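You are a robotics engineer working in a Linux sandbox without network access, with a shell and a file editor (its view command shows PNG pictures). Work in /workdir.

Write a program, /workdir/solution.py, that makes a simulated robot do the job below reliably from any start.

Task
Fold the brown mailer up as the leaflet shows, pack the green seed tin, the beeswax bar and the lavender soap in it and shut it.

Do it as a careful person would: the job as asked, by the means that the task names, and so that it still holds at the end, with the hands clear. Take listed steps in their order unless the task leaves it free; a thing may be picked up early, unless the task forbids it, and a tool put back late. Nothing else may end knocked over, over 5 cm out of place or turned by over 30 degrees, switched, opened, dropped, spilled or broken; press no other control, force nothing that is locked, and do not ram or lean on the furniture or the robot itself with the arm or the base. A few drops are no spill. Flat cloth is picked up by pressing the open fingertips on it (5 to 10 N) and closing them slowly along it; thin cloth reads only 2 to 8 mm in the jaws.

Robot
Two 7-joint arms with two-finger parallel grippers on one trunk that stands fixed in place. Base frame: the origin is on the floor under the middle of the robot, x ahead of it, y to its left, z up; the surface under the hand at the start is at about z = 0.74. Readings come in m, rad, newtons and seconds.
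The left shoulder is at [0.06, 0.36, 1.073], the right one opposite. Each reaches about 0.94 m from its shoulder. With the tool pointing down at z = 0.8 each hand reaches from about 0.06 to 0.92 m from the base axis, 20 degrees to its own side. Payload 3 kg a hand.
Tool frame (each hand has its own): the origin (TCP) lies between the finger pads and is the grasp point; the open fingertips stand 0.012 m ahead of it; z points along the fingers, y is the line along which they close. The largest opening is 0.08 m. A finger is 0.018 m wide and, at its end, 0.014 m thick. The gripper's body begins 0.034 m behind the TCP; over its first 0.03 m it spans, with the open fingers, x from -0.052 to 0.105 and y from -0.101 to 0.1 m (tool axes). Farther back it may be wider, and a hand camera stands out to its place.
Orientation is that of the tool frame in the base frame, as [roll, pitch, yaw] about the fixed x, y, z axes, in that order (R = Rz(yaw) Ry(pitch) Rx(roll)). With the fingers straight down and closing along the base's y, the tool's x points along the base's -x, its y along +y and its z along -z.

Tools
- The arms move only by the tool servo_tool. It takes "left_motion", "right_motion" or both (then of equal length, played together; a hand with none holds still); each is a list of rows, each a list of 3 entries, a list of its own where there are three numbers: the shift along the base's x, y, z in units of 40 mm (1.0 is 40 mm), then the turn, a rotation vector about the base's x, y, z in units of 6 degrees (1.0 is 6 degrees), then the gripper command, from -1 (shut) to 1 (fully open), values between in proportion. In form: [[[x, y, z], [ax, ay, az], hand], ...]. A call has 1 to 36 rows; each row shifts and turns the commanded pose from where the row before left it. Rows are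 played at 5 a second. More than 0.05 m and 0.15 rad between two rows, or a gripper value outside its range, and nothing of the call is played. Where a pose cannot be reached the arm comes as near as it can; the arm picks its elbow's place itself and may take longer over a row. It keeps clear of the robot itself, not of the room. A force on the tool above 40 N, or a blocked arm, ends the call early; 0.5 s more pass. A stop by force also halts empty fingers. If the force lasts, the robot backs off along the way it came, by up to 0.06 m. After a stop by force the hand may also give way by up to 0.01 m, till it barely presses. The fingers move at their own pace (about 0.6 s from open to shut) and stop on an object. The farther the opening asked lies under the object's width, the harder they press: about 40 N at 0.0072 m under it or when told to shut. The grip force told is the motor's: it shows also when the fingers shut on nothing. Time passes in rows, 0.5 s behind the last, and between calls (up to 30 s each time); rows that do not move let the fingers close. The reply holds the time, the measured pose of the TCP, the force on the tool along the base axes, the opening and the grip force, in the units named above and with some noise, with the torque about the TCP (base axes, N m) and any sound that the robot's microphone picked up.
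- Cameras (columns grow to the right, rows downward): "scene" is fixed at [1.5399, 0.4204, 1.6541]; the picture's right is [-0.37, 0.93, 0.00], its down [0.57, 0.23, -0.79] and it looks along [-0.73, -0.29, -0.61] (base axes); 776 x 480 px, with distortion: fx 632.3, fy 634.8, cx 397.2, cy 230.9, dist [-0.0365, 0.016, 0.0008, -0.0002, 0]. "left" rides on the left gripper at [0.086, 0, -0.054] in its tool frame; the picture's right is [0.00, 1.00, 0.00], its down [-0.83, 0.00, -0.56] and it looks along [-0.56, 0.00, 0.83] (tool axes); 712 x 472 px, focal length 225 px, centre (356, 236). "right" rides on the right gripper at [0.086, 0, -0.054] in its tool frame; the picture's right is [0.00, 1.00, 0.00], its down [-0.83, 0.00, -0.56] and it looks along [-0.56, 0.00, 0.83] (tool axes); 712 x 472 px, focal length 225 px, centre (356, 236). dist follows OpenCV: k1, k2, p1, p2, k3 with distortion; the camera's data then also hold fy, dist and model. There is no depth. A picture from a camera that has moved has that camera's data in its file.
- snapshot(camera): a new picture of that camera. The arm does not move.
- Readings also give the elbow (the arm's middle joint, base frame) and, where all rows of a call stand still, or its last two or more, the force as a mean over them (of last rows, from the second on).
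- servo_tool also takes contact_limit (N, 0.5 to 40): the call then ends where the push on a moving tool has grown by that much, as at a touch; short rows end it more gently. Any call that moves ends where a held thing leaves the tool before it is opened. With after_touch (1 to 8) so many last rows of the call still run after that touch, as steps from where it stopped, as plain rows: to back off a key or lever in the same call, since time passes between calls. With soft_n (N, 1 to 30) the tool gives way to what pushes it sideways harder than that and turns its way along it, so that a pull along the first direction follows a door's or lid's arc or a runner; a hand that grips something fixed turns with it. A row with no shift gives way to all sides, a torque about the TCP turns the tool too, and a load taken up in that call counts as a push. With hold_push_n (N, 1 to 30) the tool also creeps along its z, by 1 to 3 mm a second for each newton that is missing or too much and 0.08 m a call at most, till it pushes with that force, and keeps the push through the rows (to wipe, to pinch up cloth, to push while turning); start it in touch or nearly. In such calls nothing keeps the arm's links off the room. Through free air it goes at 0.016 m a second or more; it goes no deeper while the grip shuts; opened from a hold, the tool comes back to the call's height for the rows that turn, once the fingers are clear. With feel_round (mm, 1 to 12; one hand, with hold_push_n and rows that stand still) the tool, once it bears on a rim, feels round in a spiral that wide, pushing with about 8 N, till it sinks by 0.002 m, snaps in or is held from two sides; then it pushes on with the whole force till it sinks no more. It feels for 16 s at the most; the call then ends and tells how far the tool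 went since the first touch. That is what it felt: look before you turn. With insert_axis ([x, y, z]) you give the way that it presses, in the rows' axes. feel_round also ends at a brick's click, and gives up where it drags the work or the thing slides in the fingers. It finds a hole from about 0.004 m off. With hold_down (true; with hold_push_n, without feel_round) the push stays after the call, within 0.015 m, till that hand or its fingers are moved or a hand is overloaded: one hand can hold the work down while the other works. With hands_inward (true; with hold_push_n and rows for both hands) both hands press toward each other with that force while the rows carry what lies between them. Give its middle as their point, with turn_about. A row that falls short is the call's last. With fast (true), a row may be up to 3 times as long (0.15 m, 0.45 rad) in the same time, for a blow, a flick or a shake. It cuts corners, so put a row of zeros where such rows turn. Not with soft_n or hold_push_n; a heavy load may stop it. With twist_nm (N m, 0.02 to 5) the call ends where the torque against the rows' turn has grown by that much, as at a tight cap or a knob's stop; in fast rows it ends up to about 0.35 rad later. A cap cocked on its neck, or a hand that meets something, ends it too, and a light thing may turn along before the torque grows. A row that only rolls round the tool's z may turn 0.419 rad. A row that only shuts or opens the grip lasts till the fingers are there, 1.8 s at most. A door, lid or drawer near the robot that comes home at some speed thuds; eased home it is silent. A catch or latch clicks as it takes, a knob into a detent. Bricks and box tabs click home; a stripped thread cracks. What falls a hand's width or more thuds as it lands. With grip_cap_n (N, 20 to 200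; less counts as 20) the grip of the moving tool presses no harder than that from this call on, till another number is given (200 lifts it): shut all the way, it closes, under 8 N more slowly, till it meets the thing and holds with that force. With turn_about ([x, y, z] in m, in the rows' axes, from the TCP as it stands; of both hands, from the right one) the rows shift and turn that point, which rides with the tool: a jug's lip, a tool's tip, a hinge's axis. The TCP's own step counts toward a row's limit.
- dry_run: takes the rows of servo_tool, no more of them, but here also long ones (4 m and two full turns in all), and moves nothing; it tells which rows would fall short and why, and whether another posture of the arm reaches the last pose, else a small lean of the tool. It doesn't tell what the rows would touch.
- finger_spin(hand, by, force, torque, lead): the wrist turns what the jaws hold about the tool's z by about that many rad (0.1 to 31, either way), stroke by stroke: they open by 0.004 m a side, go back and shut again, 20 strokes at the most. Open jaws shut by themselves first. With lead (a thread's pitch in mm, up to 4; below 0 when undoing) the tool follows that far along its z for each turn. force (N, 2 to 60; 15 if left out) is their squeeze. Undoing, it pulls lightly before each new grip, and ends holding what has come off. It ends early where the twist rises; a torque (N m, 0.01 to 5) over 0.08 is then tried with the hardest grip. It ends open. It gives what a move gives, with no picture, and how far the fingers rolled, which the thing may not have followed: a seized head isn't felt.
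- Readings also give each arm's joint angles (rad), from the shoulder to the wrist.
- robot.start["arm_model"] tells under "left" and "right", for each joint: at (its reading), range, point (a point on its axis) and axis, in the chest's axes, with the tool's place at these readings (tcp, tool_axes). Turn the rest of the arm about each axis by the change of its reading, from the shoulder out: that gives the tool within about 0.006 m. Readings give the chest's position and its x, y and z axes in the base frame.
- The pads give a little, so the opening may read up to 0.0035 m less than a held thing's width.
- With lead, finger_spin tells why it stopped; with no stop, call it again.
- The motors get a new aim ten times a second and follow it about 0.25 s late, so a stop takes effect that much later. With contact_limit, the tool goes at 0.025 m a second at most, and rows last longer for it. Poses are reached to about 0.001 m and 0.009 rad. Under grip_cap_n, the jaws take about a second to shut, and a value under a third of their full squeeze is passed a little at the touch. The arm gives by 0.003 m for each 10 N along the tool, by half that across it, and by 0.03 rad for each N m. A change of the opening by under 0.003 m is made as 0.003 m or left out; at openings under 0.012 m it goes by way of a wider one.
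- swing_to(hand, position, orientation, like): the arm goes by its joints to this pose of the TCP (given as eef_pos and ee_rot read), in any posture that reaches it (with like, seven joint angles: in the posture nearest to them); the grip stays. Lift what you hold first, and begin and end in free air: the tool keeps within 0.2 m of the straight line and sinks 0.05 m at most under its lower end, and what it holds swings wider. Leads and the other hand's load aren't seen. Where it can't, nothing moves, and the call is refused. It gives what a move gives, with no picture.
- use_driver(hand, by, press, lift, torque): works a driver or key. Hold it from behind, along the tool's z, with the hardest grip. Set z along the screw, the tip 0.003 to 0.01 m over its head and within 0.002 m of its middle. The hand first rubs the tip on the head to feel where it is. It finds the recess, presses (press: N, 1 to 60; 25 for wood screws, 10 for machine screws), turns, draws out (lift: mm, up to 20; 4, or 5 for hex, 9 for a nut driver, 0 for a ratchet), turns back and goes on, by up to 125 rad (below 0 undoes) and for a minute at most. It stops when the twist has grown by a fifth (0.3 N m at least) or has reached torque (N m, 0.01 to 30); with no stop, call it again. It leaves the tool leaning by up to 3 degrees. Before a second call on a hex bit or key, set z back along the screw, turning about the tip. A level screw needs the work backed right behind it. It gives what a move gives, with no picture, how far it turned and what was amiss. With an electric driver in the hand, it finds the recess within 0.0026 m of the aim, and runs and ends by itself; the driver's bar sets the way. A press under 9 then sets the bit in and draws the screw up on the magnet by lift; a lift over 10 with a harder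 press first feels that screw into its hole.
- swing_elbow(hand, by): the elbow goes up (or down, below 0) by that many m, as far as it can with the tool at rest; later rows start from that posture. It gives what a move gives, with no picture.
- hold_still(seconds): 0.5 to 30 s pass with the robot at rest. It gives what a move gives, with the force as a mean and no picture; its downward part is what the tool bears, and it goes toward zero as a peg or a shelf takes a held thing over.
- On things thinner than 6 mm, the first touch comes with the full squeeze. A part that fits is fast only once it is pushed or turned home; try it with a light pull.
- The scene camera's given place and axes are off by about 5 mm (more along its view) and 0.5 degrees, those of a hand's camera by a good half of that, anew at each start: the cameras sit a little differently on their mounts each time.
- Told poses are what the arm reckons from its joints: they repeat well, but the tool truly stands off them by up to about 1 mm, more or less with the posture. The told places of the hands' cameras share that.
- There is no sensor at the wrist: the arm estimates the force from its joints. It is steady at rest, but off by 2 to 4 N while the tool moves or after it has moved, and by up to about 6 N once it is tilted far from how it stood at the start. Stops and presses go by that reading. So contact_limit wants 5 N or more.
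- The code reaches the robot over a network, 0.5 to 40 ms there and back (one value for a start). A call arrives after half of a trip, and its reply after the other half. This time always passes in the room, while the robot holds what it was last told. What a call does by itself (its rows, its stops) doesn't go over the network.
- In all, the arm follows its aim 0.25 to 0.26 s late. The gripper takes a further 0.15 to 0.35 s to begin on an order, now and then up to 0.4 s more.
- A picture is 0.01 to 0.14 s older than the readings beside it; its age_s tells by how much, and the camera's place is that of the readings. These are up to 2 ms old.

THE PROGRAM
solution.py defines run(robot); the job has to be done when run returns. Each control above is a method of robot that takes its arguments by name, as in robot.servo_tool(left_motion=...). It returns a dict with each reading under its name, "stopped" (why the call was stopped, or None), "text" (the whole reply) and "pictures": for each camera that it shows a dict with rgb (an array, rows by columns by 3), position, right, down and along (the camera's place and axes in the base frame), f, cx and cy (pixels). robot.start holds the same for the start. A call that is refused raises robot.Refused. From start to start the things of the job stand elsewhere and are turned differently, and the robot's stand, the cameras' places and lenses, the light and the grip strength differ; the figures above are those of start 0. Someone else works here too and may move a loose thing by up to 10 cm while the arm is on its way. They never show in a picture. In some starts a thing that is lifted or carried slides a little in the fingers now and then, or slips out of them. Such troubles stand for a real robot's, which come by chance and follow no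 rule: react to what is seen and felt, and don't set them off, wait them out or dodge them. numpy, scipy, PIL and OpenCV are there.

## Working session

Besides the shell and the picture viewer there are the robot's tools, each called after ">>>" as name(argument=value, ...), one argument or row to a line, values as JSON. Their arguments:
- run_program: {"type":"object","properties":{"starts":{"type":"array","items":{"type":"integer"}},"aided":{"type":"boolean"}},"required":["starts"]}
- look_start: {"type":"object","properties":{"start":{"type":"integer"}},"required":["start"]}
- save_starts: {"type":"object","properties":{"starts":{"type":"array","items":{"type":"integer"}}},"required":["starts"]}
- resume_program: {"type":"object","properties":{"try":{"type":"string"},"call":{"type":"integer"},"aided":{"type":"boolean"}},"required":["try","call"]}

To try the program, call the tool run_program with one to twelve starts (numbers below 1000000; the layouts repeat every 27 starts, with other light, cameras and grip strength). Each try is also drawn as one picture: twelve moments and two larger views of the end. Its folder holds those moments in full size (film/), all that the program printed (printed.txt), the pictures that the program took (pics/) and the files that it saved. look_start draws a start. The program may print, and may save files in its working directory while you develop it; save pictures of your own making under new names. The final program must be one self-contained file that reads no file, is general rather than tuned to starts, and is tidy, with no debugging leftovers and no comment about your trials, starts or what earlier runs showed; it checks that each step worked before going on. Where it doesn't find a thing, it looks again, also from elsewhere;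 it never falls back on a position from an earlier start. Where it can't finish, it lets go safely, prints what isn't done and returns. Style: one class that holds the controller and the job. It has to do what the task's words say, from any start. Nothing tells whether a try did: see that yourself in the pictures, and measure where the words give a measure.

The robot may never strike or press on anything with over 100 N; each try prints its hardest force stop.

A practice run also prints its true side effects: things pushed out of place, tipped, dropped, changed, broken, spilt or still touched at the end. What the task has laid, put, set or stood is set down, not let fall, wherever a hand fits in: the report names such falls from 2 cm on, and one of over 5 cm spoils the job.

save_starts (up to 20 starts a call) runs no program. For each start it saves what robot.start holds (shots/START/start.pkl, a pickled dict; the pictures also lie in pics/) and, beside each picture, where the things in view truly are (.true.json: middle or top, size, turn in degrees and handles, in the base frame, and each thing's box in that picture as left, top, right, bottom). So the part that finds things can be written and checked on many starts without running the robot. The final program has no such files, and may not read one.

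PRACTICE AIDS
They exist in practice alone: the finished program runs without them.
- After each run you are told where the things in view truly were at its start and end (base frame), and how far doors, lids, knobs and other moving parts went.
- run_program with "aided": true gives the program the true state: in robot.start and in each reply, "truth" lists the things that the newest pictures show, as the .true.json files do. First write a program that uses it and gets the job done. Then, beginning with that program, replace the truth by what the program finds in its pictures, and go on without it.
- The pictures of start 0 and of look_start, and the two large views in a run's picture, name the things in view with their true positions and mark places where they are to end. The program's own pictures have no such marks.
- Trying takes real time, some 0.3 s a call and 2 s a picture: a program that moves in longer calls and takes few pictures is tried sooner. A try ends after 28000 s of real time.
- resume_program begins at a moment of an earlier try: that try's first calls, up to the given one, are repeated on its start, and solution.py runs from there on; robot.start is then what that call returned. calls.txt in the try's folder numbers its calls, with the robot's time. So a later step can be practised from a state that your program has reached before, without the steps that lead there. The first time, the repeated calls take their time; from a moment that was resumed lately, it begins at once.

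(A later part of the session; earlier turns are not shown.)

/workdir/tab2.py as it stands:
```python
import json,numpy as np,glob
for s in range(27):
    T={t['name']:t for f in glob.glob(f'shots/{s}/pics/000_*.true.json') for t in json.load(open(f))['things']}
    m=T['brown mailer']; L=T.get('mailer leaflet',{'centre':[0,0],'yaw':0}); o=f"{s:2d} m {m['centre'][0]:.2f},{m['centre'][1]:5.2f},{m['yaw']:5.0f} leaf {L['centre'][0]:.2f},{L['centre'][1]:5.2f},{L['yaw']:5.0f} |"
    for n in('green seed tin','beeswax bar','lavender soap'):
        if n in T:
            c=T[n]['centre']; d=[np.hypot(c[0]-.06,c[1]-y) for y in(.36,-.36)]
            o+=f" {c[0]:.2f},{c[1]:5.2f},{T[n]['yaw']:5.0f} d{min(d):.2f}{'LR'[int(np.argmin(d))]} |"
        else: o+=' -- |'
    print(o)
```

```bash
cd /workdir && cat lib.py; for r in runs/*; do echo -n "$r:$(ls $r/pics 2>/dev/null | grep -c png) "; done
```

```text
import numpy as np, json, time, builtins
from scipy.spatial.transform import Rotation as Rot
from PIL import Image
import arm
np.set_printoptions(precision=4,suppress=True,linewidth=200)
def log(*a):
    with open('log.txt','a') as f: builtins.print(*a,file=f)
def rv(v): return Rot.from_rotvec(v).as_matrix()
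def Rz(a): return rv([0,0,a])
def unit(v): v=np.asarray(v,float); return v/np.linalg.norm(v)
def frame(z,x):
    z=unit(z); x=unit(np.asarray(x,float)-z*np.dot(x,z)); return np.column_stack([x,np.cross(z,x),z])
rad=np.radians
sin=lambda d:np.sin(rad(d))
cos=lambda d:np.cos(rad(d))
class Abort(Exception): pass
def guarded(f):
    def run(robot):
        try: f(robot)
        except Abort: log('ABORT')
    return run
class X:
    def __init__(s,robot):
        s.r=robot; s.bad=False; s.T={}; s.g={}; s.cmd={}; s.n=0; s.take(robot.start); s.n=0
        for h in('left','right'):
            s.g[h]=float(np.clip(s.last[h+'_finger_gap']/0.04-1,-1,1)) if s.last[h+'_grip_force']<3 else -1
            s.sync(h)
        s.c,s.B=s.box() if s.T else (None,None)
    def sync(s,h): s.cmd[h]=(s.pos(h),s.rot(h))
    def take(s,o):
        if 'left_eef_pos' in o: s.last=o; 
        s.n+=1
        if 'left_eef_pos' in o:
            with open('joints.txt','a') as f: f.write(json.dumps([o[h+k] for h in('left','right') for k in('_eef_pos','_ee_rot','_joint angles')])+'\n')
        for t in o.get('truth',[]) or []: s.T[t['name']]=t
        for l in o.get('text','').split('\n'):
            if 'sound' in l or 'microph' in l or 'heard' in l: log('  SOUND',s.n,l)
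        return o
    def pos(s,h): return np.array(s.last[h+'_eef_pos'])
    def rot(s,h): return Rot.from_euler('xyz',s.last[h+'_ee_rot']).as_matrix()
    def rows(s,h,way,step,turn):
        p,R=s.cmd[h]; out=[]
        for w in way:
            q,Q=np.asarray(w[0],float),w[1]; g=w[2] if len(w)>2 else s.g[h]; s.g[h]=g
            v=Rot.from_matrix(Q@R.T).as_rotvec()
            n=int(max(1,np.ceil(np.linalg.norm(q-p)/step),np.ceil(np.linalg.norm(v)/turn)))
            out+=[[((q-p)/n/0.04).tolist(),(np.degrees(v)/n/6).tolist(),g]]*n
            p,R=q,Q
        s.cmd[h]=(p,R)
        return out
    def go(s,left=None,right=None,step=0.03,turn=0.12,ok=False,again=0,**kw):
        c0=dict(s.cmd)
        M={h:s.rows(h,w,step,turn) for h,w in(('left',left),('right',right)) if w}
        s.check(c0,M)
        n=max(map(len,M.values()))
        for h in M: M[h]+=[[[0,0,0],[0,0,0],s.g[h]]]*(n-len(M[h]))
        for i in range(0,n,36):
            o=s.take(s.r.servo_tool(**{h+'_motion':M[h][i:i+36] for h in M},**kw))
            if o['stopped'] and 'left the tool' in o['stopped'] and again<4:
                log('  (left the tool)',s.n)
                goal={h:[(*s.cmd[h],s.g[h])] for h in M}
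                for h in M: s.sync(h)
                return s.go(**goal,step=step,turn=turn,ok=ok,again=again+1,**kw)
            if o['stopped']:
                if 'as much as was asked' not in o['stopped']:
                    log('  stopped:',s.n,o['stopped'][:190].replace('(the readings are from after the stop)','')); s.angles()
                    if not ok: raise Abort()
                for h in M: s.sync(h)
                break
        for h in M:
            e=np.linalg.norm(s.pos(h)-s.cmd[h][0])
            if e>0.012 and not ok: s.bad=True
            if e>0.012: log('  short',s.n,h,(s.pos(h)-s.cmd[h][0])*1000, [l for l in o['text'].split('\n') if ':' not in l or 'reach' in l or 'short' in l or 'note' in l])
        if s.bad: raise Abort()
        return o
    def check(s,c,M):
        r={h:np.array(s.last[h+'_joint angles']) for h in c}; n=max(map(len,M.values())); worst=(9,); acc=0
        for i in range(n):
            for h in M:
                if i<len(M[h]):
                    d,a=np.array(M[h][i][0])*.04,rad(np.array(M[h][i][1])*6); c[h]=(c[h][0]+d,rv(a)@c[h][1]); acc+=np.linalg.norm(d)+.2*np.linalg.norm(a)
            if acc>.04 or i==n-1:
                acc=0
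                for h in M: r[h],e=arm.ik(h,*c[h],r[h],it=8)
                worst=min(worst,arm.clear(*[arm.cloud(h,r[h],(s.g[h]+1)*.04) for h in r])+(i,))
        if worst[0]<0.005: log('  CLEARANCE',s.n+1,round(worst[0]*1000),worst[1:])
        if worst[0]<-0.012: raise Abort()
    def mv(s,h,*way,**kw): return s.go(**{h:list(way)},**kw)
    def grip(s,h,g): return s.mv(h,(*s.cmd[h],g))
    def snap(s,c): return s.take(s.r.snapshot(camera=c))['pictures'][c]
    def box(s):
        m=s.T['brown mailer']; return np.array([*m['centre'][:2],0.74]),Rz(rad(m['yaw']))
    def P(s,a,b,z): return s.c+s.B@np.array([a,b,z])/1000
    def loc(s,p): return np.round(s.B.T@(np.asarray(p)-s.c)*1000,1)
    def angles(s,tag=''):
        ab=lambda n:''.join(w[0] for w in n.split()[2:]) if len(n.split())>3 else n.split()[2]
        m=s.T['brown mailer']
        log('   ',tag,m['centre'],m['yaw'],m['tilt'],' '.join(f"{ab(n)}={t['now']:.1f}" for n,t in sorted(s.T.items()) if 'now' in t and n.startswith('brown') and abs(t['now'])>0.15))
    def st(s,h,tag=''):
        log(s.n,tag,h[0],s.loc(s.pos(h)),'cmd',s.loc(s.cmd[h][0]),'F',np.round(s.B.T@s.last[h+'_wrist_force'],1),'gap',s.last[h+'_finger_gap'],'t',s.last['clock'])
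    def brief(s,h,*names):
        return f"{s.loc(s.pos(h))} F{np.round(s.B.T@s.last[h+'_wrist_force'],1)} "+' '.join(f"{s.T.get('brown mailer '+n,{}).get('now',np.nan):.1f}" for n in names)+f" c{s.loc(s.T['brown mailer']['centre'])[:2]}"
    def off(s,h,v=(0,0,0.02)):
        s.sync(h); s.go(**{h:[(s.pos(h)+v,s.rot(h))]},ok=True); s.sync(h)
    def reloc(s): s.c,s.B=s.box()

def tool(B,cam,ly=0,lx=0):
    """fingers down, camera toward angle cam (deg in mailer frame), top leaning ly toward +y, lx toward +x"""
    return B@rv([0,rad(lx),0])@rv([rad(-ly),0,0])@frame([0,0,-1],[cos(cam),sin(cam),0])

def ang(x,n): return x.T['brown mailer '+n]['now']
def wall(x,s,th,r,R,u=0,w=10,lean=0):
    """TCP pose with the fingertip's edge on the outer face of the wall at y=s*51.5"""
    ed=R@[0,0,.0126]+x.B@[0,-s*cos(lean),sin(lean)]*w/1000
    return (x.P(u,s*(51.5+r*cos(th)+1.5*sin(th)),1.5+r*sin(th)-1.5*cos(th))-ed,R)
def tip(x,p,R,*g): return (x.P(*p)-R@[0,0,.0126],R,*g)
def hold(x,h,p,R,n=25,up=70):
    q=tip(x,(p[0],p[1],11),R)[0]
    x.go(**{h:[(q+[0,0,up/1000],R),(q,R)]},step=.015)
    x.go(**{h:[x.cmd[h]]*4},hold_push_n=8,hold_down=True)
    if n>8: x.go(**{h:[x.cmd[h]]*4},hold_push_n=n,hold_down=True)
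    pass; x.st(h,'hold'); x.reloc()

def touch(x,h,goal,n=5):
    o=x.go(**{h:[goal]},step=.0015,contact_limit=n,ok=True); x.sync(h); return o['stopped'] is not None

def ear(x,side,s,th,r,z,R,wa=85):
    up=np.array([0,s*cos(wa),sin(wa)]); inn=np.array([0,-s*sin(wa),cos(wa)]); out=np.array([side,0,0.])
    d=out*cos(th)+inn*sin(th); n=out*sin(th)-inn*cos(th); L=x.B.T@R
    w=12*abs(n@L[:,1])+9.6*abs(n@L[:,0])
    return tip(x,np.array([side*90,s*51.5,1.5])+up*z+r*d+n*(1.5+w),R)

def chain(al,be,d):
    e=al+be; u=lambda a:np.array([cos(a),sin(a)])
    return np.array([93.3,1.5])+58*u(al)+6.9*u(al+be/2)+d*u(e)+1.5*u(e-90)
def tilt(x,side,t,pose):
    Q=x.B@rv([0,-side*rad(t),0])@x.B.T; o=x.P(-side*93,0,0)
    return (o+Q@(pose[0]-o),Q@pose[1],*pose[2:])
def flap(x,side,al,be,d,lam,m=0,t=0,y=0,g=0,out=0):
    c=chain(al,be,d); c=np.array([[cos(t),-sin(t)],[sin(t),cos(t)]])@(c+[93,0])-[93,0]
    c=c+m*np.array([-sin(lam),-cos(lam)])-(12+g/2)*np.array([-cos(lam),sin(lam)])
    return tip(x,(side*(c[0]+out),y,c[1]),tool(x.B,-90,0,side*lam),g/40-1)
def straddle(x,side,u,z,g,lam,cmdg=None):
    return tip(x,(side*(u-g/2*cos(lam)),0,z+g/2*sin(lam)),tool(x.B,-90,0,side*lam),(g if cmdg is None else cmdg)/40-1)

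def lidf(ph):
    ph=ph-1.5; return np.array([0,53,59.5]),np.array([0,-sin(ph),cos(ph)]),np.array([0,-cos(ph),-sin(ph)])
def against(x,pt,n,R,g=0):
    """fingertip touching the plane through pt with outward normal n; the touching corner region at pt"""
    L=x.B.T@R; c=np.array([9.6*np.tanh(4*n@L[:,0]),(12+g/2)*np.tanh(4*n@L[:,1]),0])
    t=pt+L@c; t=t+n*(1.5+9.6*abs(n@L[:,0])+(12+g/2)*abs(n@L[:,1])-n@(L@c))
    return tip(x,t,R)
def wing(x,side,th,s,r,ph,psi,lean=42,out=0):
    H,u,f=lidf(ph); ex=np.array([side,0,0.]); d=ex*cos(th)+f*sin(th); n=ex*sin(th)-f*cos(th)
    R=x.B@Rz(rad(psi*side))@tool(np.eye(3),90-90*side,0,lean*side)
    return against(x,H+ex*(82+out)+u*s+d*r,n,R)
runs/003_start0:4 runs/004_start0:8 runs/005_start0:5 runs/006_start0:6 runs/007_start0:2 runs/008_start0:1 runs/009_start0:0 runs/010_start0:5 runs/011_start0:8 runs/012_start0:3 runs/013_start0:0 runs/014_start0:1 runs/015_start0:1 runs/016_start10:8 runs/017_start0:3 runs/018_start18:3 runs/019_start14:3 runs/020_start14:3 runs/021_start18:3 runs/022_start4:3 runs/023_start4:3 runs/024_start4:3 runs/025_start14:6 runs/026_start14:3 runs/027_start14:1 runs/028_start14:1 runs/029_start14:1 runs/030_start14:1 runs/031_start14:2 runs/032_start14:2 runs/033_start14:1 runs/034_start14:2 runs/035_start14:3 runs/036_start14:3 runs/037_start14:4 runs/038_start14:3 runs/039_start14:2 runs/040_start14:9 runs/041_start14:3 runs/042_start14:3 runs/043_start14:3 runs/044_start14:7 runs/045_start14:7 runs/046_start14:4 runs/047_start14:4 runs/048_start14:10 runs/049_start14:2 runs/050_start14:3 runs/051_start14:2 runs/052_start14:2 runs/053_start14:7 runs/054_start14:3 runs/055_start14:3 runs/056_start14:6 runs/057_start14:1 runs/058_start14:3 runs/059_start14:1 runs/060_start14:13 runs/061_start14:6 
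```

```bash
cd /workdir && python3 -c "
import json,pickle
T=json.load(open('shots/14/pics/000_scene.true.json'))
print(T.keys())
for t in T['things']: print(t)
S=pickle.load(open('shots/14/start.pkl','rb')); print(S.keys()); print({k:v for k,v in S['pictures']['left'].items() if k!='rgb'}); print(S['text'])
"; tail -5 runs/061_start14/calls.txt; cat runs/061_start14/printed.txt; python3 tab2.py
```

```text
dict_keys(['time_s', 'things'])
{'name': 'brown mailer', 'centre': [0.621, -0.043, 0.742], 'size': [0.186, 0.103, 0.003], 'yaw': 172.0, 'tilt': 0, 'foot_top_z': [0.74, 0.743], 'box': [362, 233, 472, 313]}
{'name': 'green seed tin', 'centre': [0.871, 0.072, 0.748], 'size': [0.061, 0.043, 0.017], 'yaw': 52.0, 'tilt': 0, 'foot_top_z': [0.74, 0.757], 'box': [366, 375, 404, 422]}
{'name': 'brown mailer inside', 'top': [0.621, -0.047, 0.743], 'size': [0.142, 0.076], 'yaw': 172.0}
{'name': 'beeswax bar', 'centre': [0.893, -0.077, 0.748], 'size': [0.066, 0.034, 0.017], 'yaw': 81.0, 'tilt': 0, 'foot_top_z': [0.74, 0.757], 'box': [281, 337, 322, 379]}
{'name': 'lavender soap', 'centre': [0.347, -0.061, 0.749], 'size': [0.062, 0.04, 0.018], 'yaw': -107.0, 'tilt': 0, 'foot_top_z': [0.74, 0.758], 'box': [468, 178, 501, 203]}
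{'name': 'mailer leaflet', 'centre': [0.632, -0.403, 0.873], 'size': [0.42, 0.193, 0.265], 'yaw': 174.0, 'tilt': 0, 'foot_top_z': [0.74, 1.005], 'box': [133, 44, 379, 275]}
{'name': 'brown mailer front wall', 'centre': [0.633, 0.037, 0.742], 'moves': 'turns', 'axis': [0.99, -0.15, 0.0], 'pivot': [0.629, 0.008, 0.742], 'now': 0.0, 'shut_open': [90.0, 0.0], 'box': [404, 259, 495, 332]}
{'name': 'brown mailer right front ear', 'centre': [0.522, 0.052, 0.742], 'handles': [[0.504, 0.05, 0.742]], 'moves': 'turns', 'axis': [0.15, 0.99, 0.0], 'pivot': [0.544, 0.051, 0.742], 'now': -0.0, 'shut_open': [90.0, 0.0], 'box': [472, 249, 503, 274]}
{'name': 'brown mailer tuck flap', 'centre': [0.587, -0.275, 0.742], 'handles': [[0.585, -0.292, 0.742]], 'moves': 'turns', 'axis': [-0.99, 0.15, 0.0], 'pivot': [0.591, -0.25, 0.742], 'now': -0.0, 'shut_open': [90.0, 0.0], 'box': [303, 193, 371, 235]}
{'name': 'brown mailer right lid wing', 'centre': [0.496, -0.186, 0.742], 'handles': [[0.475, -0.193, 0.742]], 'moves': 'turns', 'axis': [0.15, 0.99, 0.0], 'pivot': [0.517, -0.187, 0.742], 'now': 0.0, 'shut_open': [90.0, 0.0], 'box': [376, 194, 410, 221]}
{'name': 'brown mailer left front ear', 'centre': [0.744, 0.019, 0.742], 'handles': [[0.76, 0.013, 0.742]], 'moves': 'turns', 'axis': [-0.15, -0.99, 0.0], 'pivot': [0.722, 0.025, 0.742], 'now': -0.0, 'shut_open': [90.0, 0.0], 'box': [387, 313, 428, 343]}
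{'name': 'brown mailer lid', 'centre': [0.598, -0.201, 0.742], 'moves': 'turns', 'axis': [-0.99, 0.15, 0.0], 'pivot': [0.606, -0.151, 0.741], 'now': 0.0, 'shut_open': [90.0, 0.0], 'box': [312, 200, 406, 262]}
{'name': 'brown mailer right back ear', 'centre': [0.499, -0.105, 0.741], 'handles': [[0.482, -0.099, 0.741]], 'moves': 'turns', 'axis': [0.15, 0.99, 0.0], 'pivot': [0.521, -0.11, 0.741], 'now': 0.0, 'shut_open': [90.0, 0.0], 'box': [411, 213, 444, 233]}
{'name': 'brown mailer back wall', 'centre': [0.61, -0.123, 0.741], 'moves': 'turns', 'axis': [-0.99, 0.15, 0.0], 'pivot': [0.614, -0.094, 0.741], 'now': 0.0, 'shut_open': [90.0, 0.0], 'box': [342, 220, 430, 281]}
{'name': 'brown mailer left lid wing', 'centre': [0.7, -0.216, 0.742], 'handles': [[0.718, -0.229, 0.742]], 'moves': 'turns', 'axis': [-0.15, -0.99, 0.0], 'pivot': [0.68, -0.211, 0.742], 'now': 0.0, 'shut_open': [90.0, 0.0], 'box': [300, 239, 344, 266]}
{'name': 'brown mailer right outer wall', 'centre': [0.5, -0.025, 0.742], 'moves': 'turns', 'axis': [0.15, 0.99, 0.0], 'pivot': [0.529, -0.029, 0.742], 'now': -0.0, 'shut_open': [90.0, 0.0], 'box': [432, 218, 492, 259]}
dict_keys(['stopped', 'text', 'clock', 'left_eef_pos', 'left_ee_rot', 'left_wrist_force', 'left_torque', 'left_finger_gap', 'left_grip_force', 'left_joint angles', 'left_elbow', 'right_eef_pos', 'right_ee_rot', 'right_wrist_force', 'right_torque', 'right_finger_gap', 'right_grip_force', 'right_joint angles', 'right_elbow', 'chest position', 'chest axes', 'pictures', 'arm_model'])
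{'position': array([0.5592, 0.2584, 1.0332]), 'right': array([-7.e-04,  1.e+00, -1.e-04]), 'down': array([8.274e-01, 6.000e-04, 5.616e-01]), 'along': array([ 5.616e-01,  3.000e-04, -8.274e-01]), 'f': 225.2, 'cx': 356.0, 'cy': 236.0, 'age_s': 0.114}
clock: 0.0
left_eef_pos: [0.6455, 0.2584, 0.9796]
left_ee_rot: [-3.142, 0.0, -3.14]
left_wrist_force: [0.0, 0.0, 0.0]
left_torque: [0.0, 0.0, 0.0]
left_finger_gap: 0.08
left_grip_force: 0.0
left_joint angles: [0.087, 0.237, 0.089, 2.005, -0.026, 0.901, 0.19]
left_elbow: [0.2129, 0.3388, 1.3609]
right_eef_pos: [0.5113, -0.2692, 1.0754]
right_ee_rot: [3.14, 0.0, 3.138]
right_wrist_force: [0.0, 0.0, 0.0]
right_torque: [0.0, 0.0, 0.0]
right_finger_gap: 0.08
right_grip_force: 0.0
right_joint angles: [0.101, -0.264, 0.091, 2.347, 0.028, 1.058, 0.18]
right_elbow: [0.0559, -0.3531, 1.399]
chest position: [0.0002, -0.0001, 1.0729]
chest axes: [[1.0, -0.0002, 0.0], [0.0002, 1.0, 0.0], [0.0, 0.0, 1.0]]
429 728.2 s servo_tool
430 729.9 s servo_tool
431 730.0 s snapshot
432 750.5 s hold_still
433 750.5 s snapshot
 0 m 0.64,-0.01,  174 leaf 0.48,-0.36,  177 | 0.90,-0.13, -173 d0.87R | 0.81,-0.17, -101 d0.77R | 0.43, 0.10, -162 d0.45L |
 1 m 0.61,-0.03,  135 leaf 0.63,-0.38,  176 | 0.81, 0.01,   -3 d0.83L | 0.85,-0.14, -111 d0.82R | 0.30,-0.03,   96 d0.41R |
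 2 m 0.54, 0.11,  174 leaf 0.50,-0.32, -172 | 0.79,-0.01, -174 d0.81R | 0.89, 0.15,  100 d0.85L | 0.35,-0.04, -101 d0.43R |
 3 m 0.54,-0.03,  -46 leaf 0.56,-0.35, -178 | 0.84, 0.04,   88 d0.84L | 0.81,-0.04,  -89 d0.81R | 0.29,-0.10,  170 d0.35R |
 4 m 0.63, 0.20,  -95 leaf 0.00, 0.00,    0 | 0.82, 0.46, -132 d0.77L | 0.71, 0.50,   57 d0.67L | 0.78,-0.06, -104 d0.78R |
 5 m 0.70, 0.00,  104 leaf 0.52,-0.37, -179 | 0.86, 0.09, -116 d0.85L | 0.89,-0.11, -174 d0.87R | 0.32, 0.15,   72 d0.34L |
 6 m 0.60, 0.03, -178 leaf 0.67,-0.34, -178 | 0.81,-0.10,  -56 d0.79R | 0.91, 0.12,   -7 d0.88L | 0.32, 0.07,  -48 d0.39L |
 7 m 0.55, 0.18, -148 leaf 0.54,-0.22,  179 | 0.93, 0.21, -115 d0.88L | 0.81,-0.02,  -38 d0.82R | 0.35, 0.26, -130 d0.31L |
 8 m 0.52, 0.14, -135 leaf 0.65,-0.26,  178 | 0.85, 0.24,  173 d0.79L | 0.81, 0.15, -177 d0.78L | 0.28, 0.12,    9 d0.33L |
 9 m 0.65, 0.03,  118 leaf 0.62,-0.36, -177 | 0.85, 0.14, -104 d0.82L | 0.86,-0.00, -124 d0.87R | 0.30, 0.10,  -35 d0.35L |
10 m 0.55, 0.19,  180 leaf 0.58,-0.21, -179 | 0.85, 0.01,   18 d0.86L | 0.90, 0.13,  138 d0.87L | 0.28, 0.09,  176 d0.35L |
11 m 0.58, 0.14,  179 leaf 0.54,-0.23,  173 | 0.82,-0.00,  -89 d0.84R | 0.90, 0.14,  151 d0.86L | 0.30, 0.07,   75 d0.38L |
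12 m 0.65, 0.28,  -72 leaf 0.00, 0.00,    0 | 0.64, 0.58,  119 d0.62L | 0.76, 0.55,   91 d0.72L | 0.62,-0.02,    4 d0.65R |
13 m 0.59, 0.03, -146 leaf 0.64,-0.34, -175 | 0.82, 0.05, -135 d0.82L | 0.87,-0.09,   -5 d0.85R | 0.34, 0.04,  -20 d0.43L |
14 m 0.62,-0.04,  172 leaf 0.63,-0.40,  174 | 0.87, 0.07,   52 d0.86L | 0.89,-0.08,   81 d0.88R | 0.35,-0.06, -107 d0.41R |
15 m 0.63, 0.12,   64 leaf 0.70,-0.19, -171 | 0.93, 0.20,    8 d0.88L | 0.83, 0.26,  -11 d0.77L | 0.31, 0.19, -170 d0.30L |
16 m 0.59, 0.12,  162 leaf 0.55,-0.26, -176 | 0.85, 0.14,   99 d0.82L | 0.93, 0.24,  -90 d0.88L | 0.37,-0.05, -180 d0.44R |
17 m 0.49,-0.08,    6 leaf 0.61,-0.33, -169 | 0.72, 0.11,   64 d0.71L | 0.82,-0.06,  -86 d0.82R | 0.27, 0.11,  -95 d0.33L |
18 m 0.57, 0.04,  178 leaf 0.56,-0.36,  180 | 0.85, 0.01,   99 d0.87L | 0.76,-0.16,   63 d0.72R | 0.28, 0.07,  -74 d0.36L |
19 m 0.56, 0.09, -171 leaf 0.70,-0.33, -179 | 0.85,-0.11, -169 d0.83R | 0.88,-0.02,  159 d0.88R | 0.29, 0.11, -126 d0.34L |
20 m 0.52, 0.05, -123 leaf 0.65,-0.33, -172 | 0.80,-0.13,  101 d0.78R | 0.91, 0.12,    3 d0.88L | 0.27, 0.07,  176 d0.36L |
21 m 0.64,-0.02,   88 leaf 0.63,-0.40, -172 | 0.85, 0.01,  -87 d0.86L | 0.81,-0.16,    3 d0.77R | 0.29, 0.09,   43 d0.35L |
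22 m 0.56,-0.01,  165 leaf 0.55,-0.38,  175 | 0.81, 0.06, -166 d0.81L | 0.83,-0.18, -148 d0.79R | 0.31,-0.12,   -3 d0.35R |
23 m 0.61,-0.10,  150 leaf 0.72,-0.42, -166 | 0.82,-0.03, -104 d0.83R | 0.90,-0.13,  107 d0.87R | 0.36, 0.04,  -45 d0.43L |
24 m 0.57,-0.05,   29 leaf 0.57,-0.33, -169 | 0.81, 0.11,  -62 d0.80L | 0.87,-0.02,  130 d0.87R | 0.27, 0.09,   59 d0.35L |
25 m 0.59, 0.23,   22 leaf 0.60,-0.11, -177 | 0.92, 0.14,  -47 d0.88L | 0.88, 0.28,  -87 d0.82L | 0.34, 0.26, -139 d0.30L |
26 m 0.55, 0.11,  176 leaf 0.54,-0.30, -176 | 0.87,-0.05,  -67 d0.87R | 0.87, 0.16,  113 d0.83L | 0.31, 0.01, -141 d0.43L |
```

View /workdir/shots/14/pics/000_scene.png

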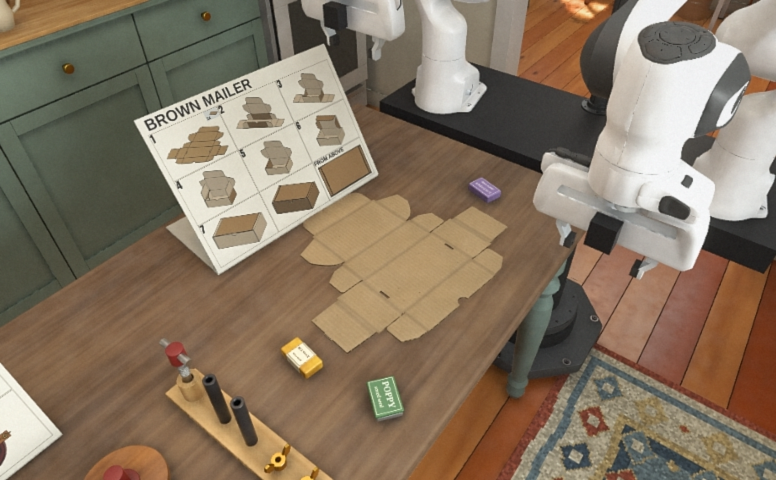

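```bash
cd /workdir && head -12 solution.py; cat runs/061_start14/log.txt | cut -c1-220 | tail -40; cat runs/061_start14/pics/455_scene.json; nproc; free -g
```

```text
import sys,os
sys.path.insert(0,'/workdir')
from lib import *
def onflap(x,ph,ta,d,lean,off=0,dy=0):
    H,u,f=lidf(ph); om=ph-1.5+ta; R=tool(x.B,-90,-lean); L=x.B.T@R; n=np.array([0,cos(om),sin(om)])
    c=H+u*99.6+d*np.array([0,-sin(om),cos(om)])+(1.5+off)*n+[0,dy,0]
    return (x.P(*c)-R@[-.009*np.tanh(8*n@L[:,0]),0,.012],R)
@guarded
def run(robot):
    x=X(robot); x.snap('scene'); x.reloc(); x.g['right']=x.g['left']=-1; B=x.B
    w,h='right','left'; N=('lid','tuck flap','back wall')
    ph,ta=-16.7,52.9; F=lambda *a,**k:onflap(x,*a,**k)
(-16.7, 52.9, 34, 0) [  0.   74.9 194.3] F[-0.5  1.6  2.7] -15.9 55.5 89.4 c[0. 0.]
(-9, 62, 34, 0) [  0.3  54.4 191.4] F[0.6 1.7 2.2] -9.8 57.5 89.9 c[-0. -1.]
(4, 70, 34, 0) [ -0.4  25.7 182.8] F[-1.2  2.3  3.1] 0.6 69.0 90.9 c[-0. -2.]
(20, 76, 34, 0) [ -0.2 -17.7 164.8] F[-2.5  1.3  3.7] 20.9 68.6 91.3 c[-0.1 -7. ]
(35, 78, 34, 0) [ -0.4 -43.3 143.4] F[ 0.1 -1.4  4.3] 38.8 73.1 91.3 c[-0.1 -7. ]
(45, 78, 34, 10) [  0.2 -56.7 125.4] F[-0.5  0.8  2.5] 50.4 68.7 91.3 c[-0.1 -4. ]
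(50, 78, 32, 15) [ -0.2 -60.2 116.8] F[ 0.5 -1.   3.1] 54.8 67.9 91.3 c[-1. -2.]
back [-0.3 65.7 57.2] F[ 0.4  3.3 -1.3] 55.0 66.1 91.3 c[-1. -1.]
back 38 [-0.1 65.5 51.3] F[0.2 0.4 0.5] 55.0 66.0 91.3 c[-1. -1.]
back 34 [-0.1 65.4 48.1] F[0.1 0.9 0.8] 55.0 65.9 91.3 c[-1. -1.]
(52, 95, 30, 25) 3.2 [  0.5 -56.7 106.7] F[-0.2 -4.5  3.3] 57.9 79.5 91.2 c[0.1 4. ] [ 0.1 66.7 48. ] F[-1.4  6.4  1.5]  c[0.1 4. ]
(52, 110, 30, 30) 3.3 [  0.5 -47.2 100.8] F[ 0.2 -4.4  1.3] 48.3 110.9 90.6 c[0.1 4. ] [ 0.3 66.9 48.2] F[-1.1  5.7  1.1]  c[0.1 4. ]
(52, 118, 30, 30) 4.3 [  0.  -44.   99.5] F[ 0.3 -6.1  1.6] 47.9 116.3 90.5 c[0.1 4. ] [ 0.4 67.  48.4] F[-1.3  6.3  1. ]  c[0.1 4. ]
(52, 118, 30, 30) 5.3 [  0.7 -43.5  99.4] F[ 0.1 -8.3  1.6] 48.5 116.3 90.5 c[0.1 4. ] [ 0.3 67.5 48.5] F[-0.2  5.9 -0.1]  c[0.1 4. ]
(57, 117, 28, 30) 5.2 [  0.2 -45.5  94.1] F[ 0.1 -6.5  2.6] 51.2 116.3 90.4 c[0.1 4. ] [ 0.9 67.3 45. ] F[-1.7  6.6  6.1]  c[0.1 4. ]
(62, 115, 26, 30) 4.3 [  0.3 -47.8  88.7] F[ 0.9 -4.7  1.4] 54.6 116.3 90.4 c[0.1 4. ] [ 1.2 67.2 40.8] F[0.6 8.6 4.1]  c[0.1 4. ]
(66, 113, 25, 30) 3.2 [ -0.3 -50.7  83.1] F[ 0.2 -1.7  0.3] 57.2 115.0 90.8 c[0.1 4. ] [ 1.3 66.4 37.8] F[0.8 7.3 3.4]  c[0.1 4. ]
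(69, 111, 24, 30) 2.8 [  0.1 -53.1  78.7] F[-1.3 -2.7 -0.1] 60.6 112.4 90.8 c[0.1 4. ] [ 0.6 66.3 34.6] F[1.3 5.4 3.8]  c[0.1 4. ]
eased [ -0.3 -70.   79.3] F[ 0.9  0.3 -0.1] 60.8 104.7 90.9 c[0. 2.]
off [  0.1 -91.9 119. ] F[ 0.7 -0.4  0.1] 60.9 104.6 91.0 c[0. 2.]
back 15 [ 0.4 65.  32.2] F[0.9 1.5 5.2] 62.3 104.5 91.0 c[0. 2.]
back 11 [ 0.4 65.  27.5] F[-0.9 -0.3  4.6] 68.3 103.4 91.0 c[0. 2.]
PRESS 28
75 [  0.1 -43.5  90.4] F[ 1.1 -2.8  4.3] 80.3 97.5 90.5 c[0.1 3. ]
69 [  0.5 -43.5  84.8] F[ 0.4 -2.   4.2] 84.2 94.7 90.4 c[0.1 3. ]
65 [  0.4 -43.8  79.9] F[-0.2 -2.9  2.6] 86.9 92.4 90.4 c[0.1 3. ]
62 [  0.4 -42.2  76.5] F[ 0.1 -0.9  2.3] 88.9 90.6 90.5 c[0. 2.]
59 [  0.3 -42.3  73.6] F[-0.  -0.5  3.9] 90.4 89.1 90.6 c[0. 2.]
56 [  0.5 -42.4  71. ] F[-0.6 -1.6  4.8] 91.5 88.0 91.1 c[0. 2.]
    free [0.539, -0.029, 0.741] 0.0 0 bw=91.2 fw=89.3 lbe=89.5 liw=86.4 llw=93.3 low=89.5 lwt=92.8 lid=91.5 rbe=89.5 rfe=89.4 riw=85.6 rlw=99.6 row=89.5 rwt=93.7 tf=88.0
    later [0.539, -0.029, 0.741] 0.0 0 bw=91.2 fw=89.3 lbe=89.5 liw=86.4 llw=93.3 low=89.5 lwt=92.8 lid=91.5 rbe=89.5 rfe=89.4 riw=85.6 rlw=99.6 row=89.5 rwt=93.7 tf=88.0
{"position": [1.2067, 0.347, 1.4721], "right": [-0.5978, 0.8017, 0.0], "down": [0.5371, 0.4005, -0.7423], "along": [-0.5951, -0.4438, -0.67], "f": 540.5, "cx": 397.2, "cy": 230.9, "fy": 542.6, "dist": [-0.0365, 0.016, 0.0008, -0.0002, 0], "model": "radial", "age_s": 0.129}2
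               total        used        free      shared  buff/cache   available
Mem:               3           0           3           0           0           3
Swap:              0           0           0
```

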